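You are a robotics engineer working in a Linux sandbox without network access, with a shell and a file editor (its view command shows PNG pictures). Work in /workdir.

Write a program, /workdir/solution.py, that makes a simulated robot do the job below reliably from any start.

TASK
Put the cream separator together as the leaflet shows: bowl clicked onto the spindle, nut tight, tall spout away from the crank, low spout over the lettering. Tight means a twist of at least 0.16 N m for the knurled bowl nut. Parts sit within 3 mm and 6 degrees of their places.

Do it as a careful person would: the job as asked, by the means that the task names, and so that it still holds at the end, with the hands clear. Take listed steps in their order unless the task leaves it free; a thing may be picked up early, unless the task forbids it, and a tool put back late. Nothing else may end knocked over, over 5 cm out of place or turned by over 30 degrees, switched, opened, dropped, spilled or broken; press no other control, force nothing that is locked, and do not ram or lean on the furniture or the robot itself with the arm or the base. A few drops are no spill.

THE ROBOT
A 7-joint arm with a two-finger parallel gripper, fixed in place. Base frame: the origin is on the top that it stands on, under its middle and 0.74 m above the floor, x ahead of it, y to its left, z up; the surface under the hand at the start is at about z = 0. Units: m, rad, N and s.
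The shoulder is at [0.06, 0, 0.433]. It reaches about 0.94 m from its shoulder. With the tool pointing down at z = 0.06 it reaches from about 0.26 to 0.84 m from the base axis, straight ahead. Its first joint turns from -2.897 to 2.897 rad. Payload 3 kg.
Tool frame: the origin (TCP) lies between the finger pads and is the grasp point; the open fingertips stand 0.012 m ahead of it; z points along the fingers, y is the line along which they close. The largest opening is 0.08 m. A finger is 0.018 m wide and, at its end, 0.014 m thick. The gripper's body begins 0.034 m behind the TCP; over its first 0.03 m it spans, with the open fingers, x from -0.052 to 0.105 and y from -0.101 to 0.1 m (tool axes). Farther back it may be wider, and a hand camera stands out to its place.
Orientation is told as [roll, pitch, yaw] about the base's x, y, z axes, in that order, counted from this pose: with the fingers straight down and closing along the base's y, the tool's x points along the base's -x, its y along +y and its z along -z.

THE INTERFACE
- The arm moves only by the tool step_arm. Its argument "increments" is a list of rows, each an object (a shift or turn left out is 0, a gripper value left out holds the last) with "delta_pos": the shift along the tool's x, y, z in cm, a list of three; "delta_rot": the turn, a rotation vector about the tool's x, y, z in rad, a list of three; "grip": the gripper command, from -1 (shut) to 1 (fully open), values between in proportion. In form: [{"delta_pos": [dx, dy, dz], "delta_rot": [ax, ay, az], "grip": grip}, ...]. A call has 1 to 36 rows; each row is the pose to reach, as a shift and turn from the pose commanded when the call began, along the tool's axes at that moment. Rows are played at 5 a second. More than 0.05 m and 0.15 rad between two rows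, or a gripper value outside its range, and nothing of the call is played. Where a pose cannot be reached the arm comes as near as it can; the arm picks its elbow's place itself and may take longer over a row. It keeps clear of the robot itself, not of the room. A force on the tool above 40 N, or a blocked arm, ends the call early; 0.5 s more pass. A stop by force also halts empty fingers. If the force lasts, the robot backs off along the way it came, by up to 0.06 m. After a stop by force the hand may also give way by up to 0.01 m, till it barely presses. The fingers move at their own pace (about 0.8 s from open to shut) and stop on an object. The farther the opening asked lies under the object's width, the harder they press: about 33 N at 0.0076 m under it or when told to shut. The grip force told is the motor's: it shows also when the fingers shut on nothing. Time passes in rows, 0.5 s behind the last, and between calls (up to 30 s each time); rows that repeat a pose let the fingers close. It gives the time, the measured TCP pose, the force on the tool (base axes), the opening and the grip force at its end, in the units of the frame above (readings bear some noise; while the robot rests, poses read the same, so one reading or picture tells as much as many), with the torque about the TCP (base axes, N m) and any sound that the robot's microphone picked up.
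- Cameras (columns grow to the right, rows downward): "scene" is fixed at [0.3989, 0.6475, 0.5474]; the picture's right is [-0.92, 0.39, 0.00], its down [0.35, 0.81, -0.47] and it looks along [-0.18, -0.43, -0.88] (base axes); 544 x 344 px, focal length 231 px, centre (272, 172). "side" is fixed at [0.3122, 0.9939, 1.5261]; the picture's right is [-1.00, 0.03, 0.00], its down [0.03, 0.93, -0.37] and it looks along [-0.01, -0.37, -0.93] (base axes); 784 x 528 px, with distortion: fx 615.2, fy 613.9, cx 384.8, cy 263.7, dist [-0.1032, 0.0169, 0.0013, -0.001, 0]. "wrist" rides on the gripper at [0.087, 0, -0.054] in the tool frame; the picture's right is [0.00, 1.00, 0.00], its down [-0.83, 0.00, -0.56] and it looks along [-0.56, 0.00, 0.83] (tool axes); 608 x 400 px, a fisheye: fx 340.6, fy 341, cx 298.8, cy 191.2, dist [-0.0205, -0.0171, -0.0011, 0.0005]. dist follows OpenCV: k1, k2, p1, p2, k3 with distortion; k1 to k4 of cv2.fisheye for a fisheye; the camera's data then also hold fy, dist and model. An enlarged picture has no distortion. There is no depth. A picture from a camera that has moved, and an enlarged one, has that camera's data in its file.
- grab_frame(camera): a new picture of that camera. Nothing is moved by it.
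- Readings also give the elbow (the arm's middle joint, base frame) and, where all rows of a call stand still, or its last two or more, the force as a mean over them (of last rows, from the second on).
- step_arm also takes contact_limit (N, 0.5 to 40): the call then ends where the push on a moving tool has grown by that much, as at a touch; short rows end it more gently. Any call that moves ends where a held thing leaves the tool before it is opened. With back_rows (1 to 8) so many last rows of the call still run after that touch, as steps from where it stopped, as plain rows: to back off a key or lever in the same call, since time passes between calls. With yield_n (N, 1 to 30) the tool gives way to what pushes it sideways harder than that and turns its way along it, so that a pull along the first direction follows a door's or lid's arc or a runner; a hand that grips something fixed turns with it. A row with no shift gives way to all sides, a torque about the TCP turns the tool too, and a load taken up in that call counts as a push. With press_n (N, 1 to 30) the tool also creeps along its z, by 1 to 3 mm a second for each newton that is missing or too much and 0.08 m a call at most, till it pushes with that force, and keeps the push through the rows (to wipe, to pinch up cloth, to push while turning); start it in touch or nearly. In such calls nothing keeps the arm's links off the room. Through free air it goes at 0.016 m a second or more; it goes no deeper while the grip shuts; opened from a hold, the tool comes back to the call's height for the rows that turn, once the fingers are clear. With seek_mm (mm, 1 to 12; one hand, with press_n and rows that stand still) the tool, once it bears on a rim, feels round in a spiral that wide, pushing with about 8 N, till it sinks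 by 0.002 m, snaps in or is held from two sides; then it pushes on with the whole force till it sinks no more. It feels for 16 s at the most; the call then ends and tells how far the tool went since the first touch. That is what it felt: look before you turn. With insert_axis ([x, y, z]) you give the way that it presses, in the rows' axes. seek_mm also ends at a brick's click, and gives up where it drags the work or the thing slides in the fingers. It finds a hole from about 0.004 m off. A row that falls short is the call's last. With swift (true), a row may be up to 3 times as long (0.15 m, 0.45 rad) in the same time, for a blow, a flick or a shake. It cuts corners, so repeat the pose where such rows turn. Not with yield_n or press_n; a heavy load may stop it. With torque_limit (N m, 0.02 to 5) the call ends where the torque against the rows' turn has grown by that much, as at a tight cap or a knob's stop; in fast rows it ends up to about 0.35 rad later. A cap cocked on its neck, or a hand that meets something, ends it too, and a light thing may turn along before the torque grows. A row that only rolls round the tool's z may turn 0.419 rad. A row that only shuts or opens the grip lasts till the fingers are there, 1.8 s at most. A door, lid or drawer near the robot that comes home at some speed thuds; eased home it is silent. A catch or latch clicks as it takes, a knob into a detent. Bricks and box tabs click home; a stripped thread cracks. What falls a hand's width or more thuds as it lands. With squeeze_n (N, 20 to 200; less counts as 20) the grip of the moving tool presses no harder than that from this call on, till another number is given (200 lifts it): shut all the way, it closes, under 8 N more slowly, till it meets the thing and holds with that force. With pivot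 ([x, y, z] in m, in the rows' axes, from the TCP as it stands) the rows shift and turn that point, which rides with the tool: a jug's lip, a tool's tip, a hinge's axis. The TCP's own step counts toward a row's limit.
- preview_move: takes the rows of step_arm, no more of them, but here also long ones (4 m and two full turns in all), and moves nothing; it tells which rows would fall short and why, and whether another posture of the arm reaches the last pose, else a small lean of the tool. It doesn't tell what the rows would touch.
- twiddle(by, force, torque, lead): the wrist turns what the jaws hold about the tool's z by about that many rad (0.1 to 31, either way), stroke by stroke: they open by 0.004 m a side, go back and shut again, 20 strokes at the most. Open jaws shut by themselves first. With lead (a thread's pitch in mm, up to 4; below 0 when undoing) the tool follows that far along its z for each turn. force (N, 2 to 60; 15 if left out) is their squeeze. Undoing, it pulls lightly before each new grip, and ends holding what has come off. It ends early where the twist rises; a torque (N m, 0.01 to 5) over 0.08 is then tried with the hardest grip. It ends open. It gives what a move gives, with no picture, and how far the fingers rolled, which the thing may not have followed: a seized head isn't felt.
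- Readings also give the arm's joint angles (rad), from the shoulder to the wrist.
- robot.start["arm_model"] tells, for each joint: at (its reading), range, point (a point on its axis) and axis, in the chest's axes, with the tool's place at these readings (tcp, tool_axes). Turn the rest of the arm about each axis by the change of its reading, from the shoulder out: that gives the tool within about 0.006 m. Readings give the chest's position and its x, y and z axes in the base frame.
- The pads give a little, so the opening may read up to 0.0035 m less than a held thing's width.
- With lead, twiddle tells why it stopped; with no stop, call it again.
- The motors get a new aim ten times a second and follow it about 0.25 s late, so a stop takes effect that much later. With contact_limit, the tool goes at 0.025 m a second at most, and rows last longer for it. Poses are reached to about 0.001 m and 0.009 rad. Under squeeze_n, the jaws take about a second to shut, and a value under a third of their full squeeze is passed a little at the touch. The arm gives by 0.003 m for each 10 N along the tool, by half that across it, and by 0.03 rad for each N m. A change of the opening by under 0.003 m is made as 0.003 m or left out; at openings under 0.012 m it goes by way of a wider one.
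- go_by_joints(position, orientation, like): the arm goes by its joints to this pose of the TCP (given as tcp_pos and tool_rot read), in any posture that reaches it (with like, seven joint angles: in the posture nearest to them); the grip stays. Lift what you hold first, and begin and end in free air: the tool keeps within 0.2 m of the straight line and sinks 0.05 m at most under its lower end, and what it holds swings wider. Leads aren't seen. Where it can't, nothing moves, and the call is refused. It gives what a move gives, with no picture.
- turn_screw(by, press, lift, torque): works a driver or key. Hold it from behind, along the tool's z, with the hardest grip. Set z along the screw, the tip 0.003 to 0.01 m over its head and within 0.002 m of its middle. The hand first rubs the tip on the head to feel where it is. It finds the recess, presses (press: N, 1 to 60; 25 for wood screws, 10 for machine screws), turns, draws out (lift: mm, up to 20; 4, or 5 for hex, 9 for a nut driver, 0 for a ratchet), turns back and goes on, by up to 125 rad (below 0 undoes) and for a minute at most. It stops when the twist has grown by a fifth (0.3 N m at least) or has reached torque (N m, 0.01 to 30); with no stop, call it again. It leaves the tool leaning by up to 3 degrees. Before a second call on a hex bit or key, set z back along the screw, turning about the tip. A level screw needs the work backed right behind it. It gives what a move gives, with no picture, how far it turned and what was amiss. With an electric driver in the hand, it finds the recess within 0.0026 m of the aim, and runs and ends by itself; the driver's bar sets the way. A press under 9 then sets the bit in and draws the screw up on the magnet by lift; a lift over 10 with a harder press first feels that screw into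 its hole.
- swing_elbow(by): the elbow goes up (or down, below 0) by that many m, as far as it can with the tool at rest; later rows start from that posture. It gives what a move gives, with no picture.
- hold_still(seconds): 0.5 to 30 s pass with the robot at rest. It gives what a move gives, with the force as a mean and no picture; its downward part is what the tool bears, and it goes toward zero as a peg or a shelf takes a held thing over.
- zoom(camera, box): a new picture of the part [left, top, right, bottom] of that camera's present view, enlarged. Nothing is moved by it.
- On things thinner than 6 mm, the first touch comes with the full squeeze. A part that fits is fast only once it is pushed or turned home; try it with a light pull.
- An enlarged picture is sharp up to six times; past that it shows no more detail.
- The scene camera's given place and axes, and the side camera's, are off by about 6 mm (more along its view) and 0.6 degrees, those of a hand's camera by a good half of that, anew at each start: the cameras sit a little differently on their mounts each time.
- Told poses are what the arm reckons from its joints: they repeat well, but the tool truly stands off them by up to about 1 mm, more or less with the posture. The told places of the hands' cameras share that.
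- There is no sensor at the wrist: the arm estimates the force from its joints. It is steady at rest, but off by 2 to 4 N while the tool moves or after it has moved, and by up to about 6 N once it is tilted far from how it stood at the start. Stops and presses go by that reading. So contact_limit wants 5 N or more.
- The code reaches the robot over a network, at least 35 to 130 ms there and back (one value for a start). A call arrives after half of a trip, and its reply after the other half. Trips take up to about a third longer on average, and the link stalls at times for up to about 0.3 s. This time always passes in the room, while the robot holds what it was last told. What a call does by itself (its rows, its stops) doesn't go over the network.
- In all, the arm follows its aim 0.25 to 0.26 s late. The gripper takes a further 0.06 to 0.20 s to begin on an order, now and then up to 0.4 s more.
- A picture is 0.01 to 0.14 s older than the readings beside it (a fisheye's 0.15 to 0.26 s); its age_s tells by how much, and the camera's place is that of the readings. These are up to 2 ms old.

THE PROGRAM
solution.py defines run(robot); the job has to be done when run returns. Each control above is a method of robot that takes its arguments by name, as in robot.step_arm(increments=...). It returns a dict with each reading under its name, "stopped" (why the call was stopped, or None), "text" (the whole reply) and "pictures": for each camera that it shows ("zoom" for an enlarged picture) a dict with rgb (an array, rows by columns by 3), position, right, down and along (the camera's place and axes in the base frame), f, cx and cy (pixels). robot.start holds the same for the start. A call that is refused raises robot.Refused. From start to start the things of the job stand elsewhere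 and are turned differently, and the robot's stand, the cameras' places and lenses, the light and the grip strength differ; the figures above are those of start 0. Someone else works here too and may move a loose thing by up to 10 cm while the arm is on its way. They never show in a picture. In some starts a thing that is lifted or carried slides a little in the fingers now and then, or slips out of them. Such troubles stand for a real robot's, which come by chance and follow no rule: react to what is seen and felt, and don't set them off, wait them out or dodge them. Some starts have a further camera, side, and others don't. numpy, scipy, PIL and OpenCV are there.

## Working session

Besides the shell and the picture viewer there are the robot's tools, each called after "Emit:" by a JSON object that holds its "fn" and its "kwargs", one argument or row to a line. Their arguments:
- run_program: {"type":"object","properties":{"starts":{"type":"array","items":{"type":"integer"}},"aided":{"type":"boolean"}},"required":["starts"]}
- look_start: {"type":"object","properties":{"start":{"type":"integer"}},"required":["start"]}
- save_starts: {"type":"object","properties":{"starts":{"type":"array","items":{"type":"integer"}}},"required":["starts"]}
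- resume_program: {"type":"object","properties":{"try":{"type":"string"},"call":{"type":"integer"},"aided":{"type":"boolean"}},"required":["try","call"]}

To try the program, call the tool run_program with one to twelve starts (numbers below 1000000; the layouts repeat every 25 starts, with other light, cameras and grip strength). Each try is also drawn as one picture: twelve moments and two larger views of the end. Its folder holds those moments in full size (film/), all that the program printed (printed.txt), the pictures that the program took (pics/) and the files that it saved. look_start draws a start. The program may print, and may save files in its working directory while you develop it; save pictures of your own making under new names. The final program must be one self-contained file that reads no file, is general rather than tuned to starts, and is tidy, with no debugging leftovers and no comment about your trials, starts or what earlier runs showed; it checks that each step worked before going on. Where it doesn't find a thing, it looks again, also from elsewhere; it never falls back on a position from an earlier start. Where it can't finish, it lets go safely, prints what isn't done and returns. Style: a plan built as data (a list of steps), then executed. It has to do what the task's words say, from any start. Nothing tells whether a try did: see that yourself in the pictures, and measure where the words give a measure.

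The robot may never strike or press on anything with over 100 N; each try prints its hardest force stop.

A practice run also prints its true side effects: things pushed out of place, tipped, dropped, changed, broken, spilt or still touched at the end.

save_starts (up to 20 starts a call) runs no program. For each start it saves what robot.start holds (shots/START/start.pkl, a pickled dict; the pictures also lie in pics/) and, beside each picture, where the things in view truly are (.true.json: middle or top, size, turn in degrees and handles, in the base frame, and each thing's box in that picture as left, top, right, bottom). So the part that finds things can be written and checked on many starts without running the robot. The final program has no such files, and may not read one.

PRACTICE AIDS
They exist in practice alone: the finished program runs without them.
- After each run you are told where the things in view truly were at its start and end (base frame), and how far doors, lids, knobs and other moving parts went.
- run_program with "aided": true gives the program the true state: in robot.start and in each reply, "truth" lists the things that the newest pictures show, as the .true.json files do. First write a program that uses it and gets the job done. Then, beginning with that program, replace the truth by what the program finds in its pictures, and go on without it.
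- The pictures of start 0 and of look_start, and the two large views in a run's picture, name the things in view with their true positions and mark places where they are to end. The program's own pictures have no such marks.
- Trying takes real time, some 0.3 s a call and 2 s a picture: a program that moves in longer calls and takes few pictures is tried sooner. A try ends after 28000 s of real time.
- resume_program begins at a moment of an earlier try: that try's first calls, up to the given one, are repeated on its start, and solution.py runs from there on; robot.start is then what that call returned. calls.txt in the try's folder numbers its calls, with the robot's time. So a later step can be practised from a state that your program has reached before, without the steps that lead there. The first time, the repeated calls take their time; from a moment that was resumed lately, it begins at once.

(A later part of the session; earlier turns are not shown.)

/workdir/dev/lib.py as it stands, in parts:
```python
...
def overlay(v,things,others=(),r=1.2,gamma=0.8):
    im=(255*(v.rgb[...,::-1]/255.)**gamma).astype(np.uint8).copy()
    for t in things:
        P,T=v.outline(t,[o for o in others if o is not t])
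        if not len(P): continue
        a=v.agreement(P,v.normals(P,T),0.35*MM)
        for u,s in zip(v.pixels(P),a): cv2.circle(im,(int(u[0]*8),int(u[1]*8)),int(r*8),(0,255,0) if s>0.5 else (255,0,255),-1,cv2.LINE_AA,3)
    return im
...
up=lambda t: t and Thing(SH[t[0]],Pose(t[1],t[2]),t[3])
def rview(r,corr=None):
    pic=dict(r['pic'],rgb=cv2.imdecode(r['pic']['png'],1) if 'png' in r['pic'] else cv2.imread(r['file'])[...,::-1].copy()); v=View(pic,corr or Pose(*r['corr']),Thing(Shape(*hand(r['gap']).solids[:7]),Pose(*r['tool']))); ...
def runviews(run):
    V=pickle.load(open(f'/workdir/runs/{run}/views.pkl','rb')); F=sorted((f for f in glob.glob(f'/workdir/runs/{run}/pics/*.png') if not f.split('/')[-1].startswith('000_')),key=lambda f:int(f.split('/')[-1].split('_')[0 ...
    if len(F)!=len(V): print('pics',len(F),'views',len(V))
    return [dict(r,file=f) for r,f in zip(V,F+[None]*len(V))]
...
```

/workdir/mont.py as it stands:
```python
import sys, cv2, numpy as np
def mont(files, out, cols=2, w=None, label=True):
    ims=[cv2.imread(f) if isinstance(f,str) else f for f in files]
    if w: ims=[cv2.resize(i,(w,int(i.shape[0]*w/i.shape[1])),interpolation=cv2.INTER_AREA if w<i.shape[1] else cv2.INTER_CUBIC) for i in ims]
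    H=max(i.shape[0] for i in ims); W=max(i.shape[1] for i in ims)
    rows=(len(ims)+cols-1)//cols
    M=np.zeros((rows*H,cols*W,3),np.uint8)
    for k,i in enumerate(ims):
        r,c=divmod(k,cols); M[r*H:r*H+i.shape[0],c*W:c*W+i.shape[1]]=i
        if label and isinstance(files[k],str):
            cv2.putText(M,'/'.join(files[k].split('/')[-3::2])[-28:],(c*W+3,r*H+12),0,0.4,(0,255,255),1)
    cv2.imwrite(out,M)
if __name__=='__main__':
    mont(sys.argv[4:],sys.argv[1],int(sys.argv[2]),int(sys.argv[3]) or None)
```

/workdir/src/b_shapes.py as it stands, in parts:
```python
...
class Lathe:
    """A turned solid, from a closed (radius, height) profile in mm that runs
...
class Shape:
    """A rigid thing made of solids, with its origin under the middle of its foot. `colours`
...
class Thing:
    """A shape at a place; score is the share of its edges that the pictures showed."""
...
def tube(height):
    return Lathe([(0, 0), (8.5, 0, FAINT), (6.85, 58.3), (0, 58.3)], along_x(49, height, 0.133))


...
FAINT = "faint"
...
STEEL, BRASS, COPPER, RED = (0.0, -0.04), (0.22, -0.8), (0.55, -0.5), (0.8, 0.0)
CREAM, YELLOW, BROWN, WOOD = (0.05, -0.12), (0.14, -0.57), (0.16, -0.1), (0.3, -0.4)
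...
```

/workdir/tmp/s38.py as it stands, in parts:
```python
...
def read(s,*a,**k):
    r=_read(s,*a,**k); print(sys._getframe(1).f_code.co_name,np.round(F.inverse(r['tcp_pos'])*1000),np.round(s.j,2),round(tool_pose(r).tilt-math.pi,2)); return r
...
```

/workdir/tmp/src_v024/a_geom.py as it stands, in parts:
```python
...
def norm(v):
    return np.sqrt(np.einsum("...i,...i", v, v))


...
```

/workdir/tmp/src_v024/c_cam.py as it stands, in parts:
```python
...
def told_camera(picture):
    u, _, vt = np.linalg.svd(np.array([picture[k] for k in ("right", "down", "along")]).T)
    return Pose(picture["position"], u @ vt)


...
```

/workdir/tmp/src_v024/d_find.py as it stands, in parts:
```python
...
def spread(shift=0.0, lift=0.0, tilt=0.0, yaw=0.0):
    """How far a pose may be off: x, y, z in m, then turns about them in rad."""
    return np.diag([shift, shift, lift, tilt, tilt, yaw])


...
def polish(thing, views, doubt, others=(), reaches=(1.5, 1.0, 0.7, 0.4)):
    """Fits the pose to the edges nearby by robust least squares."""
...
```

```bash
cd /workdir; for r in 024_start3 024_start9 024_start14 024_start17; do echo "#### $r"; awk '/^== /{on=($2==11)} on' runs/$r/printed.txt | grep -v go_b | tail -12 | cut -c1-200; done; grep -c . runs/024_start3/printed.txt; grep "^== " runs/024_start3/printed.txt | tail -8
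```

```text
#### 024_start3
    #344 step3  t798.3 p[0.1 -48.0 332.9] e[0.1 0.6 -0.1]r8 j-0.90,-0.31 F[-3.2 -0.6 -1.7] g4.4/29 
  in_hand@345: TALL_SPOUT [-0.0 -0.4 247.5] tilt 0.2 yaw -180 s0.74 err [0.7 -0.3 -0.2] true tilt 0 moved [-0.2 -0.3 -0.7]
    #346 step2  t800.1 p[-0.4 -47.7 317.0] e[-0.2 0.4 -0.5]r4 j-0.93,-0.29 F[-1.6 -0.1 -0.3] g4.4/28 
    #347 step18 {'yield_n': 3, 'contact_limit': 10} t804.2 p[-0.5 -47.9 263.0] e[0.0 0.3 -0.7]r5 j-1.00,-0.09 F[-2.4 -0.7 -0.6] g4.4/29 
    #348 step18 {'yield_n': 3, 'contact_limit': 10} t808.4 p[-0.3 -47.9 210.2] e[0.1 0.4 0.0]r13 j-0.88,0.32 F[-3.0 -0.1 -2.3] g4.4/29 
    #349 step3 {'yield_n': 3, 'contact_limit': 10} t809.6 p[-0.1 -48.4 202.2] e[0.7 0.6 1.3]r6 j-0.84,0.38 F[-3.4 1.0 3.2] g4.6/29 
    #350 step1  t811.7 p[-0.1 -48.4 202.5] e[0.7 0.6 1.6]r6 j-0.84,0.37 F[-3.3 0.1 0.5] g10.3/0 
    #351 step4  t813.1 p[-0.4 -46.7 255.4] e[-1.0 0.3 -0.5]r15 j-0.98,-0.05 F[-3.2 -1.0 -0.5] g10.3/0 
    #352 step1  t813.8 p[0.2 -47.9 256.2] e[-0.5 0.8 -0.5]r14 j-0.98,-0.05 F[-3.3 -1.2 -0.3] g10.3/0 
    #353 step1  t815.2 p[-0.1 -48.1 256.1] e[-0.3 0.5 -0.6]r15 j-0.98,-0.04 F[-3.6 -1.0 -0.6] g70.4/0 
  spin@357: TALL_SPOUT [1.8 -1.3 117.7] tilt 1.1 yaw 179 s0.88 err [0.1 0.6 -1.6] true tilt 0 was 0 off
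  seat TALL_SPOUT [1.8 -1.3 117.7] tilt 1.1 yaw 179 s0.88 err [0.1 0.6 -1.6] true tilt 0 off [-1.8 1.3 -0.6]
#### 024_start9
  in_hand@462: TALL_SPOUT [1.1 -1.3 248.2] tilt 0.6 yaw 180 s0.78 err [1.3 -0.4 -0.3] true tilt 0 moved [1.1 0.5 0.7]
    #463 step2  t908.2 p[46.5 -10.9 316.7] e[-0.0 0.5 -0.4]r3 j0.05,-0.36 F[-2.1 -0.5 1.5] g3.2/43 
    #464 step18 {'yield_n': 3, 'contact_limit': 10} t912.3 p[46.7 -11.3 263.2] e[0.4 0.7 -0.1]r50 j0.07,-0.45 F[0.1 1.1 0.0] g3.2/43 
    #465 step18 {'yield_n': 3, 'contact_limit': 10} t916.5 p[45.7 -10.5 209.4] e[-1.8 -1.8 0.0]r40 j0.07,-0.79 F[-1.1 1.3 0.2] g3.2/43 
    #466 step3 {'yield_n': 3, 'contact_limit': 10} t917.6 p[47.0 -11.3 203.4] e[-1.5 -1.1 3.1]r42 j0.07,-0.83 F[-1.4 0.4 6.7] g3.2/43 
    #467 step1  t919.9 p[47.0 -11.3 203.8] e[-1.5 -1.1 3.5]r42 j0.07,-0.83 F[-1.1 1.2 1.2] g10.4/0 
    #468 step4  t921.2 p[46.6 -10.8 255.8] e[-0.9 0.4 0.5]r42 j0.08,-0.54 F[-1.1 1.9 1.9] g10.4/0 
    #469 step1  t922.6 p[46.6 -10.8 255.6] e[-0.9 0.4 0.3]r42 j0.08,-0.54 F[-1.0 1.9 1.7] g69.9/0 
    #470 step18  t926.8 p[12.7 -31.7 366.4] e[1.9 3.5 1.6]r40 j0.15,-0.03 F[-1.2 -1.4 0.4] g69.9/0 
    #471 step2  t927.7 p[15.0 -27.7 379.4] e[2.6 4.2 0.4]r44 j0.16,0.02 F[-2.2 1.6 2.5] g69.9/0 
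  spin@472: TALL_SPOUT [2.1 -0.3 118.3] tilt 1.0 yaw 179 s0.89 err [1.0 1.2 -1.5] true tilt 0 was 0 off
  seat TALL_SPOUT [2.1 -0.3 118.3] tilt 1.0 yaw 179 s0.89 err [1.0 1.2 -1.5] true tilt 0 off [-2.1 0.3 -0.0]
#### 024_start14
  in_hand@312: TALL_SPOUT [-0.2 0.5 248.1] tilt 0.5 yaw 180 s0.75 err [0.6 0.7 0.5] true tilt 0 moved [-0.2 0.2 -0.1]
    #313 step2  t718.7 p[45.3 -13.6 316.4] e[-0.3 -0.4 -0.5]r7 j-0.00,-0.01 F[1.8 -0.1 -1.3] g3.6/30 
    #314 step18 {'yield_n': 3, 'contact_limit': 10} t722.9 p[45.3 -14.3 263.6] e[0.2 0.0 0.5]r7 j0.00,-0.01 F[1.5 -0.1 -0.5] g3.6/30 
    #315 step18 {'yield_n': 3, 'contact_limit': 10} t727.1 p[44.7 -13.7 208.8] e[0.4 -0.6 -0.2]r7 j0.01,-0.02 F[1.5 -0.8 -1.7] g3.6/30 
    #316 step3 {'yield_n': 3, 'contact_limit': 10} t728.2 p[45.6 -14.1 202.9] e[0.3 -0.0 2.7]r7 j0.01,-0.02 F[1.2 -1.8 4.0] g3.6/30 
    #317 step1  t730.5 p[45.8 -14.2 203.1] e[0.3 0.2 2.9]r7 j0.01,-0.02 F[1.7 -1.3 -0.6] g9.2/0 
    #318 step4  t731.9 p[45.0 -13.6 255.4] e[0.4 -0.8 0.2]r7 j0.02,-0.01 F[1.7 -0.9 0.0] g9.2/0 
    #319 step1  t733.3 p[45.0 -13.6 255.1] e[0.4 -0.7 -0.1]r7 j0.02,-0.01 F[1.7 -0.9 -0.3] g69.6/0 
    #320 step18  t737.5 p[21.5 -31.2 339.3] e[0.2 0.2 0.1]r7 j0.11,0.01 F[1.3 -0.5 -1.9] g69.6/0 
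    #321 step9  t739.8 p[6.4 -31.2 380.0] e[0.0 0.1 0.0]r7 j0.14,0.01 F[0.3 -1.1 -1.3] g69.6/0 
  spin@322: TALL_SPOUT [0.9 -1.0 117.8] tilt 1.2 yaw 178 s0.88 err [-0.3 -0.2 -1.5] true tilt 0 was -0 off
  seat TALL_SPOUT [0.9 -1.0 117.8] tilt 1.2 yaw 178 s0.88 err [-0.3 -0.2 -1.5] true tilt 0 off [-0.9 1.0 -0.5]
#### 024_start17
  in_hand@385: TALL_SPOUT [0.7 -0.0 247.7] tilt 0.7 yaw -178 s0.73 err [-1.0 -0.1 -0.1] true tilt 1 moved [-0.0 0.1 0.4]
    #386 step2  t842.1 p[40.9 -24.0 317.0] e[5.3 3.5 -8.1]r92 j-0.23,-0.06 F[0.5 0.2 0.5] g3.1/44 
    #387 step18 {'yield_n': 3, 'contact_limit': 10} t846.3 p[41.2 -23.8 263.4] e[1.8 2.5 -7.9]r93 j-0.23,-0.02 F[1.2 0.4 1.2] g3.1/44 
    #388 step18 {'yield_n': 3, 'contact_limit': 10} t850.5 p[40.9 -23.8 208.6] e[-1.5 1.0 -8.6]r83 j-0.22,0.05 F[0.1 0.9 0.7] g3.1/44 
    #389 step3 {'yield_n': 3, 'contact_limit': 10} t851.7 p[41.3 -24.9 202.6] e[-0.9 1.1 -5.8]r85 j-0.21,0.06 F[-0.9 0.4 7.3] g3.1/44 
    #390 step1  t853.8 p[41.3 -24.9 202.8] e[-0.9 1.1 -5.6]r85 j-0.21,0.06 F[-0.2 0.5 2.0] g10.1/0 
    #391 step4  t855.2 p[41.0 -24.1 255.6] e[0.8 1.8 -7.7]r85 j-0.22,-0.02 F[1.5 0.1 2.1] g10.1/0 
    #392 step1  t856.6 p[40.9 -24.1 254.8] e[0.8 1.7 -8.5]r93 j-0.22,-0.02 F[1.6 0.4 2.4] g70.2/0 
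    #393 step18  t860.8 p[17.8 -33.4 352.6] e[7.2 4.3 -8.1]r87 j-0.13,-0.02 F[2.0 -0.1 0.4] g70.2/0 
    #394 step5  t862.4 p[10.4 -29.6 380.2] e[8.8 4.1 -7.9]r89 j-0.11,-0.01 F[2.1 -1.5 0.4] g70.2/0 
  spin@395: TALL_SPOUT [1.9 -1.2 117.3] tilt 1.1 yaw -179 s0.87 err [-1.1 0.8 -1.7] true tilt 0 was -0 off
  seat TALL_SPOUT [1.9 -1.2 117.3] tilt 1.1 yaw -179 s0.87 err [-1.1 0.8 -1.7] true tilt 0 off [-1.9 1.2 -1.0]
515
== 9 hood after call 254 real 1084s
== 10 nut after call 294 real 1399s
== 11 tall spout after call 317 real 2073s
== 12 low spout after call 357 real 2197s
== 13 float chamber after call 379 real 2251s
== 14 float after call 396 real 2295s
== 15 tank after call 414 real 2352s
== 16 stopper after call 432 real 2396s
```

```bash
cd /workdir; grep -E "^(tall spout|low spout|float chamber|tank|float|stopper): " runs/02[234]_*/printed.txt | cut -c1-150 | uniq -c; cat tmp/s33.py; python3 tmp/s33.py 024_start3 024_start9 024_start14 024_start17 022_start0 022_start1 022_start16
```

```text
      1 runs/022_start1/printed.txt:low spout: the fingers did not close on it as they should
      1 runs/022_start1/printed.txt:low spout: it does not sit right
      1 runs/022_start8/printed.txt:tall spout: it does not sit right
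      1 runs/022_start8/printed.txt:tall spout: there was no room for the hand round it
     13 runs/022_start8/printed.txt:tall spout: it is not to be seen
      1 runs/024_start14/printed.txt:tall spout: it does not sit right
      1 runs/024_start17/printed.txt:tall spout: it does not sit right
      1 runs/024_start9/printed.txt:stopper: it slipped out of the fingers
      1 runs/024_start9/printed.txt:stopper: things are not where they were
exec(open('/workdir/dev/lib.py').read())
for run in sys.argv[1:]:
    V=pickle.load(open(f'/workdir/runs/{run}/views.pkl','rb')); S=runstates(run); H=up(S[0]['mat']).pose
    last={}
    for r in V:
        for x in r['truth'] or []:
            c=H.inverse(x['centre'])
            if norm(c[:2])<0.04 and c[2]>0.08: last.setdefault(x['name'],[]).append((r['call'],c))
    b=last['bowl bottom'][-1][1]; print(run,'bowl vs housing est',np.round(b[:2]*1000,1))
    k=max(S); st=[up(t) for t in S[k]['stack']]
    for n in ('bowl hood','tall milk spout','low cream spout','float chamber','copper float','milk tank','tank stopper'):
        if n in last:
            c=last[n][-1][1]-b+({'tall milk spout':[0.029,0,0],'low cream spout':[0,0.029,0]}.get(n,[0,0,0]))
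            t=[t for t in st if t.shape is NAMES[n]]
            print('   ',n,np.round(c[:2]*1000,1),'seen',np.round(H.inverse(t[0].middle)[:2]*1000,1) if t else '')
024_start3 bowl vs housing est [0.4 0.2]
    bowl hood [0. 0.] seen [-0.2  0.5]
    tall milk spout [-0. -1.] seen [ 1.  -1.2]
    low cream spout [-0. -1.] seen [ 0.5 -0.5]
    float chamber [-0. -1.] seen [ 0.9 -0.5]
    copper float [-0. -1.] seen [ 0.7 -0.3]
    milk tank [-0. -2.] seen [ 1.1 -0.9]
    tank stopper [-0. -2.] seen 
024_start9 bowl vs housing est [0.2 1.4]
    bowl hood [0. 0.] seen [-0.4  0.1]
    tall milk spout [ 0.  -0.1] seen [ 1.3 -0.3]
    low cream spout [ 0.1 -2. ] seen [-0.5 -0.8]
    float chamber [-1. -1.] seen [-0.6 -0.7]
    copper float [-1.  1.] seen [-1.2  1.4]
    milk tank [ 0. -2.] seen [-0.5 -1. ]
    tank stopper [ 0. -2.] seen 
024_start14 bowl vs housing est [0.8 0.3]
    bowl hood [-1.4 -0. ] seen [-0.1  0.5]
    tall milk spout [-1.4  0.6] seen [ 0.2 -0.3]
    low cream spout [-0.6 -1.4] seen [-1.3 -0.5]
    float chamber [-2.1 -2.1] seen [-1.4 -1.4]
    copper float [-2.1 -0.7] seen [-1.5 -0.7]
    milk tank [-2.1 -2.1] seen [-1.9 -1.9]
    tank stopper [-2.8 -2.8] seen 
024_start17 bowl vs housing est [ 0.3 -0.8]
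    bowl hood [0. 0.] seen [-0.3 -0. ]
    tall milk spout [ 0. -1.] seen [ 1.1 -1. ]
    low cream spout [0. 0.] seen [0.7 0.4]
    float chamber [0. 0.] seen [ 0.2 -0.2]
    copper float [ 0. -1.] seen [ 0.5 -0.8]
    milk tank [0. 0.] seen [ 0.4 -0.6]
    tank stopper [0. 0.] seen 
022_start0 bowl vs housing est [-0.4 -0.2]
    bowl hood [0. 0.] seen [-0.4 -0.1]
    tall milk spout [0.  0.7] seen [-0.3  0.7]
    low cream spout [ 0.  -0.7] seen [-0.6  0. ]
    float chamber [0. 0.] seen [-0.3  0.8]
    copper float [-0.7  0.7] seen [-1.1  0.4]
    milk tank [0. 0.] seen [-0.4  0.3]
    tank stopper [0. 0.] seen 
022_start1 bowl vs housing est [ 0.1 -0.4]
    bowl hood [0. 0.] seen [-0.   0.1]
    tall milk spout [ 0.7 -1.4] seen [ 1.5 -0.3]
    low cream spout [ 1.4 -0.7] seen [ 0.8 -0.1]
    float chamber [ 1.4 -0. ] seen [ 1.2 -0.5]
    copper float [ 0.7 -0.7] seen [ 0.9 -0.7]
    milk tank [ 0.7 -0.7] seen [ 0.3 -0.7]
    tank stopper [ 0.7 -0.7] seen 
022_start16 bowl vs housing est [-0.  -0.6]
    bowl hood [0. 0.] seen [-0.2 -0.4]
    tall milk spout [-0.7 -1.4] seen [-0.2 -0.9]
    low cream spout [-0.  -2.1] seen [-0.6 -2. ]
    float chamber [-0.7 -2.1] seen [-0.6 -2.1]
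    copper float [-2.1 -2.1] seen [-2.3 -1.4]
    milk tank [-1.4 -2.8] seen [-1.6 -2.6]
    tank stopper [-1.4 -2.8] seen 
```

```bash
cd /workdir; for r in 024_start14 024_start17; do echo "#### $r"; awk '/^== /{on=($2==11)} on' runs/$r/printed.txt | grep -v go_b | grep -B16 "does not sit" | cut -c1-200; done;  awk '/^== /{on=($2==12)} on' runs/022_start1/printed.txt | grep -v go_b | grep -B14 "does not sit" | cut -c1-200
```

```text
#### 024_start14
    #284 step18  t659.3 p[-43.8 -41.7 332.1] e[0.2 -0.1 0.1]r7 j0.29,-0.23 F[1.4 -1.0 -1.4] g4.4/30 
    #285 step3  t660.5 p[0.1 -46.9 332.5] e[-0.5 0.3 -0.4]r5 j0.33,-0.26 F[2.3 -1.5 -2.5] g4.4/30 
  in_hand@286: TALL_SPOUT [0.3 0.2 247.8] tilt 0.5 yaw -179 s0.69 err [46.9 -33.6 0.0] true tilt 0 moved [0.4 -0.0 0.2]
    #287 step2  t662.2 p[-1.5 -47.3 316.4] e[0.0 -0.2 -0.1]r5 j0.33,-0.28 F[2.1 -0.9 -2.9] g4.4/30 
    #288 step18 {'yield_n': 3, 'contact_limit': 10} t666.4 p[-1.5 -47.3 263.1] e[0.0 -0.3 0.5]r5 j0.34,-0.38 F[1.5 -1.1 -1.3] g4.4/30 
    #289 step18 {'yield_n': 3, 'contact_limit': 10} t670.6 p[-1.8 -47.6 208.7] e[0.4 -0.4 0.2]r5 j0.31,-0.52 F[1.3 0.2 -0.2] g4.4/30 
    #290 step3 {'yield_n': 3, 'contact_limit': 10} t671.7 p[-1.0 -47.6 202.2] e[0.0 0.0 2.7]r5 j0.31,-0.54 F[0.9 -0.9 6.3] g4.4/30 
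    #291 step1  t673.9 p[-1.0 -47.7 202.5] e[0.1 0.1 3.0]r6 j0.31,-0.54 F[1.3 -0.4 0.3] g10.4/0 
    #292 step4  t675.3 p[-1.3 -47.1 254.6] e[-0.1 -0.5 0.1]r6 j0.34,-0.39 F[1.9 -0.5 -1.2] g10.4/0 
    #293 step1  t676.5 p[-1.2 -47.2 254.6] e[-0.1 -0.4 0.1]r6 j0.34,-0.40 F[1.8 -0.4 -1.2] g70.2/0 
    #294 step12  t679.5 p[7.0 -31.3 380.0] e[-0.7 0.5 0.3]r11 j0.35,0.02 F[0.3 -2.0 -1.4] g70.2/0 
  spin@295: TALL_SPOUT [-1.1 -0.9 117.7] tilt 1.2 yaw 17 s0.86 err [0.6 -0.2 -1.7] true tilt 0 was -163 off
    #296 step7  t683.1 p[-6.4 32.2 327.1] e[0.2 -0.2 0.0]r8 j0.31,0.17 F[1.6 -0.6 0.1] g70.2/0 
  spin@297: TALL_SPOUT [-0.5 0.5 118.1] tilt 0.2 yaw 18 s0.85 err [0.0 -0.6 -0.8] true tilt 0 was -160 off
    #298 step13  t689.2 p[-32.3 5.9 328.0] e[0.2 0.2 0.7]r3 j0.07,0.03 F[1.0 -1.0 -0.1] g70.2/0 
  spin@299: TALL_SPOUT [-0.6 0.5 118.1] tilt 0.3 yaw 17 s0.85 err [0.1 -0.5 -0.8] true tilt 0 was -163 off
tall spout: it does not sit right
#### 024_start17
    #360 step3 {'yield_n': 3, 'contact_limit': 10} t778.3 p[39.6 -28.7 207.8] e[0.0 0.0 0.0]r0 j0.07,0.28 F[0.2 0.4 3.1] g2.7/44 stopped in row 3: touch
    #361 step3 {'yield_n': 3, 'contact_limit': 10} t779.5 p[39.1 -30.7 207.2] e[0.0 0.0 0.0]r0 j0.07,0.28 F[0.8 -0.3 1.6] g2.7/44 stopped in row 3: touch
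  in_hand@362: TALL_SPOUT [2.9 3.2 123.9] tilt 5.2 yaw 180 s0.70 err [-0.6 -0.0 0.2] true tilt 5 moved [-2.2 2.7 1.0]
    #363 step4 {'press_n': 8, 'seek_mm': 3, 'insert_axis': [0.2609440448548686, -0.0337804896288186, 0.9647627086362829]} t797.5 p[41.0 -31.0 201.7] e[0.4 1.9 -5.5]r90 j0.07,0.23 F[4.9 3.5 7.2] g2.7/4
    #364 step1 {'yield_n': 3, 'contact_limit': 10} t798.3 p[41.1 -31.1 201.3] e[0.4 2.0 -3.9]r89 j0.07,0.23 F[5.5 1.8 11.3] g2.7/44 
    #365 step1  t800.6 p[41.1 -31.3 201.8] e[0.6 2.0 -3.4]r92 j0.07,0.23 F[1.4 0.8 1.6] g9.4/0 
    #366 step4  t802.0 p[40.6 -28.4 251.7] e[1.0 2.5 -8.4]r91 j0.08,0.21 F[1.9 0.7 1.4] g9.4/0 
    #367 step1  t802.8 p[41.1 -31.2 255.8] e[1.2 2.8 -8.9]r88 j0.08,0.22 F[2.0 1.0 1.2] g9.4/0 
    #368 step1  t804.2 p[41.1 -31.2 255.8] e[1.2 2.8 -8.9]r88 j0.08,0.22 F[2.1 1.1 1.3] g70.6/0 
    #369 step18  t808.4 p[24.1 -33.5 337.9] e[7.9 4.2 -9.0]r90 j0.06,0.08 F[1.0 0.6 1.2] g70.6/0 
    #370 step8  t810.6 p[9.6 -29.5 380.9] e[10.8 4.1 -7.7]r91 j0.09,0.01 F[1.4 0.5 1.4] g70.6/0 
  spin@371: TALL_SPOUT [-0.0 6.6 122.3] tilt 9.4 yaw -177 s0.86 err [-0.9 -0.1 0.2] true tilt 9 was -0 off
    #372 step7  t814.3 p[-10.7 31.3 327.9] e[8.8 -0.8 -3.8]r94 j0.08,0.06 F[1.2 1.4 1.2] g70.6/0 
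  spin@373: TALL_SPOUT [-0.2 6.5 121.8] tilt 9.4 yaw -177 s0.82 err [-0.8 -0.2 -0.2] true tilt 9 was -0 off
    #374 step14  t820.4 p[-33.1 1.7 327.7] e[10.2 1.1 -5.0]r91 j-0.17,-0.07 F[0.9 0.3 1.1] g70.6/0 
  spin@375: TALL_SPOUT [-0.1 6.5 121.9] tilt 9.4 yaw -177 s0.82 err [-0.8 -0.2 -0.3] true tilt 9 was -0 off
tall spout: it does not sit right
    #416 step18  t859.7 p[-99.8 -69.8 282.9] e[-0.2 -0.1 -0.8]r5 j0.04,0.01 F[0.5 -2.1 -0.8] g3.5/42 
    #417 step6  t861.5 p[13.3 -43.8 284.6] e[-0.1 -0.8 -0.1]r4 j0.13,0.05 F[0.2 -0.8 -0.4] g3.5/43 
  in_hand@419: LOW_SPOUT [-0.7 1.7 246.7] tilt 0.4 yaw -91 s0.66 err [-0.2 -1.7 -0.9] true tilt 0 moved [-0.2 -0.8 -1.7]
    #420 step2  t863.8 p[15.0 -44.5 270.1] e[-0.3 -0.7 -0.2]r4 j0.13,0.06 F[0.4 -1.2 0.1] g3.5/43 
    #421 step13 {'yield_n': 3, 'contact_limit': 10} t867.3 p[15.4 -45.6 236.0] e[0.0 0.0 0.0]r0 j0.14,0.03 F[0.9 -1.1 3.8] g2.6/42 stopped in row 13: touch
    #422 step1  t868.7 p[15.4 -45.6 236.0] e[0.0 0.0 0.0]r0 j0.14,0.03 F[1.1 -0.9 0.4] g9.0/0 
    #423 step4  t870.1 p[15.3 -45.9 290.5] e[0.3 0.2 -0.5]r0 j0.13,0.05 F[0.8 -0.1 -0.1] g9.0/0 
    #424 step1  t871.4 p[15.3 -45.9 290.8] e[0.3 0.2 -0.2]r0 j0.13,0.05 F[0.7 -0.2 0.3] g70.5/0 
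    #425 step18  t875.6 p[7.7 -29.0 437.3] e[-0.1 0.0 -0.6]r6 j0.35,0.12 F[-0.2 -0.8 -1.9] g70.5/0 
  spin@427: LOW_SPOUT [1.6 -0.6 198.0] tilt 0.3 yaw -85 s0.75 err [-0.2 -0.5 -0.8] true tilt 0 was -0 off
    #428 step7  t879.7 p[-8.2 32.4 385.1] e[0.8 0.4 0.1]r5 j0.28,0.25 F[0.4 0.5 1.8] g70.5/0 
  spin@430: LOW_SPOUT [1.2 -0.6 197.7] tilt 0.3 yaw -85 s0.80 err [0.1 -0.8 -1.0] true tilt 0 was 0 off
    #431 step13  t885.8 p[-32.7 5.0 384.2] e[0.2 0.4 -0.6]r3 j-0.04,-0.03 F[-0.5 -2.3 -0.2] g70.5/0 
  spin@433: LOW_SPOUT [1.3 -0.8 197.7] tilt 0.2 yaw -85 s0.81 err [0.1 -0.6 -1.0] true tilt 0 was -0 off
low spout: it does not sit right
```

```bash
cd /workdir; cat dev/lib.py; cat src/c_cam.py src/d_find.py
```

```text
import glob,pickle,sys,time
sys.path.insert(0,'/workdir')
for f in sorted(glob.glob('/workdir/src/*.py')): exec(compile(open(f).read(),f,'exec'))
from mont import mont
np.set_printoptions(precision=3,suppress=True,linewidth=170)
def mkview(pic,corr=Pose(),gap=0.08):
    MOUNT=Pose([0.0866,0,-0.0536],np.array([[0,1,0],[-0.8276,0,-0.5613],[-0.5613,0,0.8276]]).T)
    v=View(pic,corr,Thing(hand(gap),told_camera(pic)@MOUNT.inverse)); v.rgb=pic['rgb']; 
    v.gripper=Thing(Shape(*hand(gap).solids[:7]),v.gripper.pose)
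    return v
def overlay(v,things,others=(),r=1.2,gamma=0.8):
    im=(255*(v.rgb[...,::-1]/255.)**gamma).astype(np.uint8).copy()
    for t in things:
        P,T=v.outline(t,[o for o in others if o is not t])
        if not len(P): continue
        a=v.agreement(P,v.normals(P,T),0.35*MM)
        for u,s in zip(v.pixels(P),a): cv2.circle(im,(int(u[0]*8),int(u[1]*8)),int(r*8),(0,255,0) if s>0.5 else (255,0,255),-1,cv2.LINE_AA,3)
    return im
def tune(make,x,pose,vs,steps=(3,1.5,0.7,0.3),names=None,others=()):
    x=np.array(x,float)
    for st in steps:
        f=lambda x: rate(Thing(make(x),pose),vs,others,tolerance=max(st*0.5,0.25)*MM)
        best=f(x)
        for it in range(4):
            imp=False
            for i in range(len(x)):
                for d in (-st,st):
                    y=x.copy(); y[i]+=d; s=f(y)
                    if s>best+1e-4: best,x,imp=s,y,True
            if not imp: break
    print(np.round(x,1),round(best,3)); return x
NAMES={'copper distributor':DISTRIBUTOR,'skimming disc':DISC,'brass top disc':TOP_DISC,'bowl hood':HOOD,'tall milk spout':TALL_SPOUT,'low cream spout':LOW_SPOUT,'float chamber':CHAMBER,'copper float':FLOAT,'milk tank':TANK,'tank stopper':STOPPER,'bowl bottom':BOWL,'nut':NUT,'holder':HOLDER,'leaflet':LEAFLET,'housing':HOUSING}
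NAME={v:k for k,v in NAMES.items()}
def centre(t): return t.pose(t.shape.middle+[0.029 if t.shape in (TALL_SPOUT,LOW_SPOUT) else 0,0,0])
def vs_truth(t,truth):
    c=[x for x in truth if x['name']==NAME[t.shape]]
    if not c: return None
    x=min(c,key=lambda x:norm(np.array(x['centre'])-centre(t)))
    return (centre(t)-x['centre'])*1000,math.degrees(t.pose.tilt)-x['tilt']
def unpack(d,corr):
    v=View(d['pic'],corr,Thing(Shape(*hand(0.08).solids[:6]),Pose(*d['tool']))); v.rgb=d['pic']['rgb']; return v
def load(f):
    D=pickle.load(open(f,'rb')); corr=Pose(*D['corr']); D['views']=[unpack(d,corr) for d in D['O']]; D['cal']=[unpack(d,corr) for d in D['V']]; D['housing']=Thing(HOUSING,Pose(*D['H'])); return D
SH={k:v for k,v in list(globals().items()) if isinstance(v,Shape)}
up=lambda t: t and Thing(SH[t[0]],Pose(t[1],t[2]),t[3])
def rview(r,corr=None):
    pic=dict(r['pic'],rgb=cv2.imdecode(r['pic']['png'],1) if 'png' in r['pic'] else cv2.imread(r['file'])[...,::-1].copy()); v=View(pic,corr or Pose(*r['corr']),Thing(Shape(*hand(r['gap']).solids[:7]),Pose(*r['tool']))); v.rgb=pic['rgb']; v.rec=r; return v
def runviews(run):
    V=pickle.load(open(f'/workdir/runs/{run}/views.pkl','rb')); F=sorted((f for f in glob.glob(f'/workdir/runs/{run}/pics/*.png') if not f.split('/')[-1].startswith('000_')),key=lambda f:int(f.split('/')[-1].split('_')[0]))
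    if len(F)!=len(V): print('pics',len(F),'views',len(V))
    return [dict(r,file=f) for r,f in zip(V,F+[None]*len(V))]
def runstates(run): return pickle.load(open(f'/workdir/runs/{run}/states.pkl','rb'))


# ---------------------------------------------------------------- pictures

class Lens:
    """Pinhole or fisheye projection from camera axes to pixels."""

    def __init__(self, picture):
        self.focal = np.array([picture["f"], picture.get("fy", picture["f"])])
        self.centre = np.array([picture["cx"], picture["cy"]])
        self.size = np.array(picture["rgb"].shape[1::-1])
        self.fisheye = picture["dist"] if picture.get("model") == "fisheye" else None

    def pixels(self, q):
        if self.fisheye is None:
            return q[..., :2] / np.maximum(q[..., 2:], 1e-4) * self.focal + self.centre
        t = np.minimum(np.arctan2(norm(q[..., :2]), q[..., 2]), 1.4)[..., None]
        bent = t * (1 + sum(k * t ** (2 * i + 2) for i, k in enumerate(self.fisheye)))
        return unit(q[..., :2]) * bent * self.focal + self.centre


def told_camera(picture):
    u, _, vt = np.linalg.svd(np.array([picture[k] for k in ("right", "down", "along")]).T)
    return Pose(picture["position"], u @ vt)


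class View:
    """A picture of the hand's camera, with its edges sorted by direction."""
    DIRECTIONS = 12

    def __init__(self, picture, correction, gripper):
        self.lens, self.told, self.gripper = Lens(picture), told_camera(picture), gripper
        self.camera = self.told @ correction
        rgb = picture["rgb"].astype(np.float32)
        log = cv2.GaussianBlur(np.log(rgb + 20), (0, 0), 1.0)
        self.tint = log[..., [0, 2]] - log[..., [1]]
        root = np.sqrt(rgb + 15) / 5.5
        grey = root.mean(2, keepdims=True)
        smooth = cv2.GaussianBlur(grey, (0, 0), 1.0)[..., None] + cv2.GaussianBlur(root - grey, (0, 0), 1.5)
        self.gradient = [cv2.Sobel(smooth, -1, dx, 1 - dx) / 8 for dx in (1, 0)]

    @cached_property
    def edge_distance(self):
        """Per direction, each pixel's distance in quarter pixels to the nearest edge that runs that way."""
        gx, gy = self.gradient
        xx, yy, xy = (gx * gx).mean(2), (gy * gy).mean(2), (gx * gy).mean(2)
        size = np.sqrt(xx + yy)
        xx, yy, xy = (cv2.GaussianBlur(a, (0, 0), 1.0) for a in (xx, yy, xy))
        normal = np.arctan2(2 * xy, xx - yy) / 2
        floor = max(0.005, 2.6 * np.percentile(size, 25))
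        dx, dy = (np.int16(np.minimum(size / floor, 300) * 100 * f(normal)) for f in (np.cos, np.sin))
        edges = cv2.Canny(dx, dy, 100, 180, L2gradient=True) > 0
        maps = []
        for k in range(self.DIRECTIONS):
            off = abs(wrap(2 * (normal - k * math.pi / self.DIRECTIONS))) / 2
            distance = cv2.distanceTransform(np.uint8(~(edges & (off < 0.27))), cv2.DIST_L2, 3)
            maps.append(np.pad(np.uint8(np.minimum(distance, 63) * 4 + 0.5)[1:-1, 1:-1], 1, constant_values=255))
        return np.array(maps)

    def pixels(self, points):
        return self.lens.pixels(self.camera.inverse(points))

    def scale(self, point):
        """Metres to a pixel at that point."""
        return max(self.camera.inverse(point)[2], 0.02) / self.lens.focal[0]

    def within(self, uv, border=3):
        return ((uv > border) & (uv < self.lens.size - border)).all(-1)

    def shows(self, points, others=()):
        seen = self.within(self.pixels(points)) & ~self.gripper.hides(points, self.camera.p)
        middle = points.mean(0) if len(points) else self.camera.p
        spread = norm(points - middle).max(initial=0)
        ray = unit(self.camera.p - middle)
        for other in others:
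            if norm(np.cross(other.middle - middle, ray)) < other.shape.radius + spread:
                seen &= ~other.hides(points, self.camera.p)
        return seen

    def outline(self, thing, others=(), most=2000):
        """The thing's edge points that this picture should show, with their tangents."""
        points, tangents = thing.shape.edges(thing.pose.inverse(self.camera.p), most)
        points, tangents = thing.pose(points), tangents @ thing.pose.R.T
        seen = self.shows(points, others)
        return points[seen], tangents[seen]

    def normals(self, points, tangents):
        run = unit(self.pixels(points + 1e-4 * tangents) - self.pixels(points))
        return np.stack([-run[..., 1], run[..., 0]], -1)

    def lookup(self, image, points, *lead):
        uv = np.clip(self.pixels(points) + 0.5, 0, self.lens.size - 1).astype(int)
        return image[(*lead, uv[..., 1], uv[..., 0])]

    def agreement(self, points, normals, tolerance):
        """From 0 to 1: how near each point is to an edge of the right direction."""
        direction = np.rint(np.arctan2(normals[..., 1], normals[..., 0]) * self.DIRECTIONS / math.pi).astype(int)
        miss = self.lookup(self.edge_distance, points, direction % self.DIRECTIONS) / 4
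        width = max(1.3, tolerance / self.scale(points.reshape(-1, 3)[0]))
        return np.exp(-0.5 * (miss / width) ** 2)

    def colour_miss(self, points, colour):
        return norm(np.median(self.lookup(self.tint, points), -2) - colour)

    def nearest_edges(self, uv, normals, reach):
        """Along each normal: the offset of the best edge within reach (pixels), and its weight."""
        steps = np.arange(-reach, reach + 0.01, 0.5)
        grid = np.float32(uv[:, None] + steps[:, None] * normals[:, None])
        gx, gy = (cv2.remap(g, grid[..., 0], grid[..., 1], cv2.INTER_CUBIC) for g in self.gradient)
        nx, ny = normals.T[:, :, None, None]
        across, along = norm(gx * nx + gy * ny), norm(gy * nx - gx * ny)
        left, mid, right = across[:, :-2], across[:, 1:-1], across[:, 2:]
        clear = np.maximum(mid - 1.5 * along[:, 1:-1], 0) * (mid > left) * (mid >= right)
        weight = clear / (clear + 0.03) * np.exp(-1.4 * (steps[1:-1] / reach) ** 2)
        offset = steps[1:-1] + 0.25 * (left - right) / np.minimum(left - 2 * mid + right, -1e-9)
        best = np.arange(len(uv)), weight.argmax(1)
        return np.clip(offset[best], -reach, reach), weight[best]


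# ---------------------------------------------------------------- finding things

def spread(shift=0.0, lift=0.0, tilt=0.0, yaw=0.0):
    """How far a pose may be off: x, y, z in m, then turns about them in rad."""
    return np.diag([shift, shift, lift, tilt, tilt, yaw])


def nudged(thing, change):
    return Thing(thing.shape, thing.pose.turned(change[3:], thing.middle).shifted(change[:3]))


def rate(thing, views, others=(), tolerance=0.35 * MM):
    """The share of the thing's visible edges that the pictures show."""
    marks = [np.zeros(12)]
    for view in views:
        points, tangents = view.outline(thing, others)
        if len(points):
            marks.append(view.agreement(points, view.normals(points, tangents), tolerance))
    return np.concatenate(marks).mean()


def anneal(thing, views, doubt, others=(), rounds=5, count=400):
    """A random search for the pose whose edges best meet those of the pictures."""
    random = np.random.default_rng(0)
    lever = np.r_[np.ones(3), np.full(3, thing.shape.radius * 0.6)]
    scatter = doubt
    for _ in range(rounds):
        changes = random.normal(size=(count, 6)) @ scatter
        changes[0] = 0
        turns = Rotation.from_rotvec(changes[:, 3:]).as_matrix()
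        tolerance = max(0.4 * MM, 0.35 * (changes.std(0) * lever).max())
        marks = np.zeros(count)
        for view in views:
            points, tangents = view.outline(thing, others, 220)
            if len(points):
                moved = (points - thing.middle) @ turns.transpose(0, 2, 1) + thing.middle + changes[:, None, :3]
                marks += view.agreement(moved, view.normals(points, tangents), tolerance).sum(1)
        best = changes[np.argsort(-marks)[:count // 25]]
        thing = nudged(thing, best[:4].mean(0))
        values, vectors = np.linalg.eigh(0.75 * np.cov(best.T) + 0.15 * scatter.T @ scatter)
        scatter = (vectors * np.sqrt(np.maximum(values, 0))).T
    return thing


def edge_matches(thing, view, reach, others=()):
    """Edge points of the thing, with the pixel, normal and weight of the edge seen near each."""
    points, tangents = view.outline(thing, others)
    if not len(points):
        return points, np.zeros((0, 2)), np.zeros((0, 2)), np.zeros(0)
    uv, normals = view.pixels(points), view.normals(points, tangents)
    offset, weight = view.nearest_edges(uv, normals, max(2.0, reach / view.scale(thing.middle)))
    return points, uv + normals * offset[:, None], normals, weight


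def polish(thing, views, doubt, others=(), reaches=(1.5, 1.0, 0.7, 0.4)):
    """Fits the pose to the edges nearby by robust least squares."""
    for reach in np.array(reaches) * MM:
        rows, misses, weights = [np.zeros((1, 6))], [[0.0]], [[0.0]]
        for view in views:
            points, seen, normals, weight = edge_matches(thing, view, reach, others)
            scale, uv = view.scale(thing.middle), view.pixels(points)
            slope = np.stack([((view.pixels(points + 1e-5 * e) - uv) * normals).sum(1) for e in np.eye(3)], 1) * scale / 1e-5
            rows.append(np.c_[slope, np.cross(points - thing.middle, slope)] @ doubt.T)
            misses.append(((seen - uv) * normals).sum(1) * scale)
            weights.append(weight ** 2)
        J, miss, weight = map(np.concatenate, (rows, misses, weights))
        change = np.zeros(6)
        for softness in (1 / 2, 1 / 3, 1 / 4, 1 / 4):
            w = weight / (1 + ((miss - J @ change) / (softness * reach)) ** 2) / (0.5 * MM) ** 2
            change = np.linalg.solve(J.T @ (J * w[:, None]) + np.eye(6), J.T @ (w * miss))
        thing = nudged(thing, change @ doubt)
    thing.score = rate(thing, views, others)
    return thing


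def fit(thing, views, doubt, others=()):
    """The better of a fit from where the thing is thought to be and a fit after a search."""
    starts = thing, anneal(thing, views, doubt, others)
    return max((polish(start, views, doubt, others) for start in starts), key=lambda t: t.score)


def colour_miss(thing, views, others=()):
    """How far the thing's colours in the pictures are from those of its material."""
    misses = []
    for view in views:
        zones = [(thing.pose(points), colour) for points, colour in thing.shape.patches(thing.pose.inverse(view.camera.p))]
        zones = [(points[view.shows(points, others)], colour) for points, colour in zones]
        misses += [max(view.colour_miss(*zone) for zone in zones if len(zone[0]) > 3)] if any(
            len(points) > 3 for points, _ in zones) else []
    return np.median(misses) if misses else 0.0


def best_spin(spout, views, others=()):
    """The spout turned about its own axis to where the pictures show the edges and the colour of its tube."""
    shape = Shape(spout.shape.solids[-1], colours=spout.shape.colours)

    def merit(pose):
        tube, screens = Thing(shape, pose), [*others, spout.at(pose)]
        return rate(tube, views, screens, 1.2 * MM) - 0.8 * colour_miss(tube, views, screens)

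    best = max((spout.pose @ upright([0, 0, 0], yaw) for yaw in circle(120)), key=merit)
    return fit(spout.at(best), views, spread(0.002, 0.002, 0.04, 0.03), others)


def like_spun(thing, model):
    """A round thing spun about its own axis to agree with the model."""
    spin = (thing.pose.inverse @ model.pose).yaw if thing.shape.round else 0
    return thing.at(thing.pose @ upright([0, 0, 0], spin))


def resting(shape, tilt, yaw):
    """The shape's pose when it rests on the origin, so tilted and turned."""
    R = turn(UP * yaw) @ turn([0, tilt, 0])
    return Pose(-R @ shape.middle * [1, 1, 0] - UP * (shape.cloud @ R[2]).min(), R)


def scan(shape, tilt, yaws, view, spots, tolerance):
    """Tries the shape, at one tilt and some yaws, on each spot that it might rest on."""
    found = []
    spots = spots[view.within(view.pixels(spots))]
    tiles = np.floor(spots[:, :2] / 0.16).astype(int) @ [1000, 1]
    rests = [resting(shape, tilt, yaw) for yaw in yaws]
    for tile in np.unique(tiles):
        here = spots[tiles == tile]
        centre = here.mean(0)
        for rest in rests:
            pose = rest.shifted(centre)
            eye = pose.inverse(view.camera.p)
            points, tangents = shape.edges(eye, 240)
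            points, normals = pose(points), view.normals(pose(points), tangents @ pose.R.T)
            shifts = here - centre
            for most, keep in ((16, len(here) // 12 + 6), (240, 30)):
                marks = view.agreement(thinned(points, most) + shifts[:, None], thinned(normals, most), tolerance).mean(1)
                order = np.argsort(-marks)[:keep]
                shifts, marks = shifts[order], marks[order]
            if marks[0] < 0.3:
                continue
            for patch, colour in shape.patches(eye):
                if len(patch) > 3:
                    marks -= np.maximum(view.colour_miss(pose(patch) + shifts[:, None], colour) - 0.15, 0)
            found += [Thing(shape, pose.shifted(shifts[i]), marks[i]) for i in np.argsort(-marks)[:8]]
    return found


def distinct(guesses, most):
    """The best guesses that differ from each other."""
    best = []
    for thing in sorted(guesses, key=lambda t: -t.score)[:80 * most]:
        if len(best) < most and all(norm(thing.middle - b.middle) + thing.shape.radius * norm(thing.pose.axis - b.pose.axis)
                                    > 0.015 for b in best):
            best.append(thing)
    return best
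```

View /workdir/runs/025_start17/o356_TALL_SPOUT.jpg

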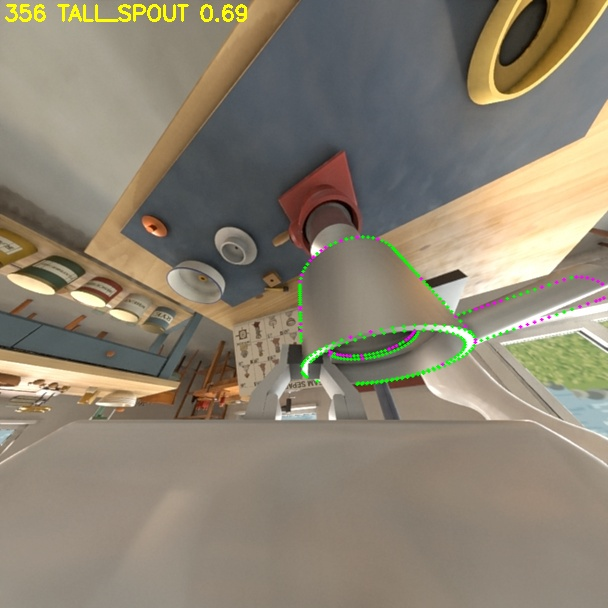

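```bash
cd /workdir; cat > tmp/s40.py <<'E'
exec(open('/workdir/dev/lib.py').read())
for run in ['024_start3','024_start14']:
    V=runviews(run)
    for r in V:
        for f in r.get('fits',[]):
            if f['who']=='in_hand' and f['result'][0] not in ('DISC',):
                t=up(f['result']); cam=told_camera(r['pic']); d=norm(cam.p-t.middle)
                print(run,r['call'],f['result'][0],'f',round(r['pic']['f']),'mm/px %.2f'%(d/r['pic']['f']*1000),'s%.2f'%t.score)
E
python3 tmp/s40.py
```

```text
024_start3 51 LOW_SPOUT f 142 mm/px 0.85 s0.75
024_start3 53 LOW_SPOUT f 142 mm/px 0.85 s0.76
024_start3 66 BOWL f 259 mm/px 0.48 s0.67
024_start3 69 BOWL f 271 mm/px 0.46 s0.61
024_start3 69 BOWL f 271 mm/px 0.46 s0.63
024_start3 82 BOWL f 227 mm/px 0.46 s0.63
024_start3 82 BOWL f 227 mm/px 0.46 s0.62
024_start3 87 BOWL f 227 mm/px 0.46 s0.66
024_start3 104 DISTRIBUTOR f 598 mm/px 0.19 s0.88
024_start3 107 DISTRIBUTOR f 603 mm/px 0.19 s0.85
024_start3 245 TOP_DISC f 583 mm/px 0.19 s0.85
024_start3 247 TOP_DISC f 586 mm/px 0.19 s0.87
024_start3 264 HOOD f 538 mm/px 0.28 s0.83
024_start3 270 HOOD f 540 mm/px 0.28 s0.80
024_start3 276 HOOD f 535 mm/px 0.28 s0.82
024_start3 282 HOOD f 533 mm/px 0.28 s0.77
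024_start3 288 HOOD f 550 mm/px 0.27 s0.77
024_start3 305 NUT f 712 mm/px 0.15 s0.77
024_start3 308 NUT f 709 mm/px 0.15 s0.76
024_start3 326 TALL_SPOUT f 142 mm/px 0.91 s0.70
024_start3 329 TALL_SPOUT f 142 mm/px 0.91 s0.70
024_start3 342 TALL_SPOUT f 142 mm/px 0.96 s0.76
024_start3 345 TALL_SPOUT f 142 mm/px 0.96 s0.74
024_start3 366 LOW_SPOUT f 142 mm/px 0.85 s0.73
024_start3 371 LOW_SPOUT f 142 mm/px 0.85 s0.71
024_start3 388 CHAMBER f 377 mm/px 0.29 s0.82
024_start3 390 CHAMBER f 377 mm/px 0.30 s0.82
024_start3 405 FLOAT f 667 mm/px 0.17 s0.77
024_start3 408 FLOAT f 673 mm/px 0.17 s0.78
024_start3 423 TANK f 203 mm/px 0.69 s0.81
024_start3 426 TANK f 205 mm/px 0.68 s0.83
024_start3 441 STOPPER f 638 mm/px 0.20 s0.74
024_start3 444 STOPPER f 624 mm/px 0.20 s0.72
024_start3 448 STOPPER f 638 mm/px 0.20 s0.71
024_start14 47 BOWL f 342 mm/px 0.37 s0.71
024_start14 49 BOWL f 342 mm/px 0.37 s0.69
024_start14 67 DISTRIBUTOR f 573 mm/px 0.19 s0.85
024_start14 70 DISTRIBUTOR f 573 mm/px 0.19 s0.84
024_start14 209 TOP_DISC f 559 mm/px 0.20 s0.83
024_start14 212 TOP_DISC f 564 mm/px 0.20 s0.83
024_start14 228 HOOD f 436 mm/px 0.28 s0.81
024_start14 234 HOOD f 437 mm/px 0.28 s0.80
024_start14 262 NUT f 702 mm/px 0.15 s0.79
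024_start14 264 NUT f 702 mm/px 0.15 s0.77
024_start14 282 TALL_SPOUT f 142 mm/px 1.01 s0.69
024_start14 286 TALL_SPOUT f 142 mm/px 1.01 s0.69
024_start14 308 TALL_SPOUT f 193 mm/px 0.71 s0.69
024_start14 312 TALL_SPOUT f 194 mm/px 0.71 s0.75
024_start14 331 LOW_SPOUT f 142 mm/px 0.85 s0.73
024_start14 334 LOW_SPOUT f 142 mm/px 0.86 s0.71
024_start14 351 CHAMBER f 342 mm/px 0.32 s0.78
024_start14 355 CHAMBER f 342 mm/px 0.32 s0.83
024_start14 370 FLOAT f 652 mm/px 0.17 s0.75
024_start14 372 FLOAT f 649 mm/px 0.18 s0.75
024_start14 387 TANK f 203 mm/px 0.69 s0.81
024_start14 390 TANK f 206 mm/px 0.68 s0.80
024_start14 407 STOPPER f 402 mm/px 0.26 s0.72
024_start14 412 STOPPER f 392 mm/px 0.27 s0.67
```

```bash
cd /workdir; cat > tmp/s41.py <<'E'
exec(open('/workdir/dev/lib.py').read())
def tall(sh=5,top=87,r=49.9,ri=45.9,lip=70,rl=32.9,rs=45):
    return Shape(Lathe([(41, 0), (rs, 0), (rs, sh, FAINT), (r, sh), (r, top), (ri, top), (ri, lip, FAINT), (rl, lip),(rl, lip-3), (41, lip-3, FAINT)]), tube(75.7), colours={88: STEEL})
def low(sh=5,top=41,r=49.9,ri=45.9,lip=10,rl=20.9,rs=45):
    return Shape(Lathe([(rl, 0, FAINT), (rs, 0), (rs, sh, FAINT), (r, sh), (r, top), (ri, top), (ri, lip, FAINT), (rl, lip)]), tube(20), colours={42: YELLOW})
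data={'TALL_SPOUT':[],'LOW_SPOUT':[]}
for run in ['024_start3','024_start14','024_start9','024_start17','022_start0','022_start1','022_start16']:
    for r in runviews(run):
        for f in r.get('fits',[]):
            if f['who'] in('inspect',) and f['result'][0] in data and f['result'][3]>0.6 and r['file']:
                data[f['result'][0]].append((run,r,f))
ims=[]
for n,mk in (('TALL_SPOUT',tall),('LOW_SPOUT',low)):
    vs=[(rview(r),up(f['result']),[up(o) for o in f['others']]) for run,r,f in data[n][:8]]
    print(n,len(vs),[round(v.rec['pic']['f']) for v,_,_ in vs])
    for sh in (4,5,6,7,8):
        S=mk(sh=sh); ts=[polish(Thing(S,t.pose),[v],spread(0.002,0.002,0.03,0.03),o) for v,t,o in vs]
        print(sh,np.round(np.mean([t.score for t in ts]),3),np.round([t.score for t in ts],2))
    for v,t,o in vs[:3]:
        f=f'tmp/q{len(ims)}.jpg'; cv2.imwrite(f,overlay(v,[t],o,r=0.6)); ims.append(f)
os=__import__('os'); os.system('python3 mont.py tmp/m.jpg 3 600 '+' '.join(ims))
E
python3 tmp/s41.py
```

```text
TALL_SPOUT 8 [217, 208, 299, 142, 192, 365, 215, 208]
4 0.767 [0.76 0.82 0.79 0.68 0.73 0.8  0.73 0.83]
5 0.771 [0.76 0.82 0.81 0.68 0.73 0.8  0.73 0.83]
6 0.775 [0.77 0.83 0.82 0.68 0.74 0.81 0.73 0.83]
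7 0.778 [0.76 0.83 0.83 0.68 0.75 0.8  0.74 0.83]
8 0.776 [0.76 0.84 0.82 0.68 0.75 0.81 0.73 0.83]
LOW_SPOUT 8 [206, 353, 290, 221, 343, 289, 360, 302]
4 0.815 [0.8  0.82 0.81 0.84 0.83 0.73 0.84 0.84]
5 0.823 [0.8  0.83 0.82 0.84 0.84 0.74 0.85 0.86]
6 0.83 [0.81 0.84 0.84 0.85 0.84 0.73 0.86 0.87]
7 0.839 [0.82 0.85 0.84 0.85 0.85 0.75 0.87 0.88]
8 0.83 [0.82 0.85 0.84 0.85 0.85 0.69 0.87 0.88]
```

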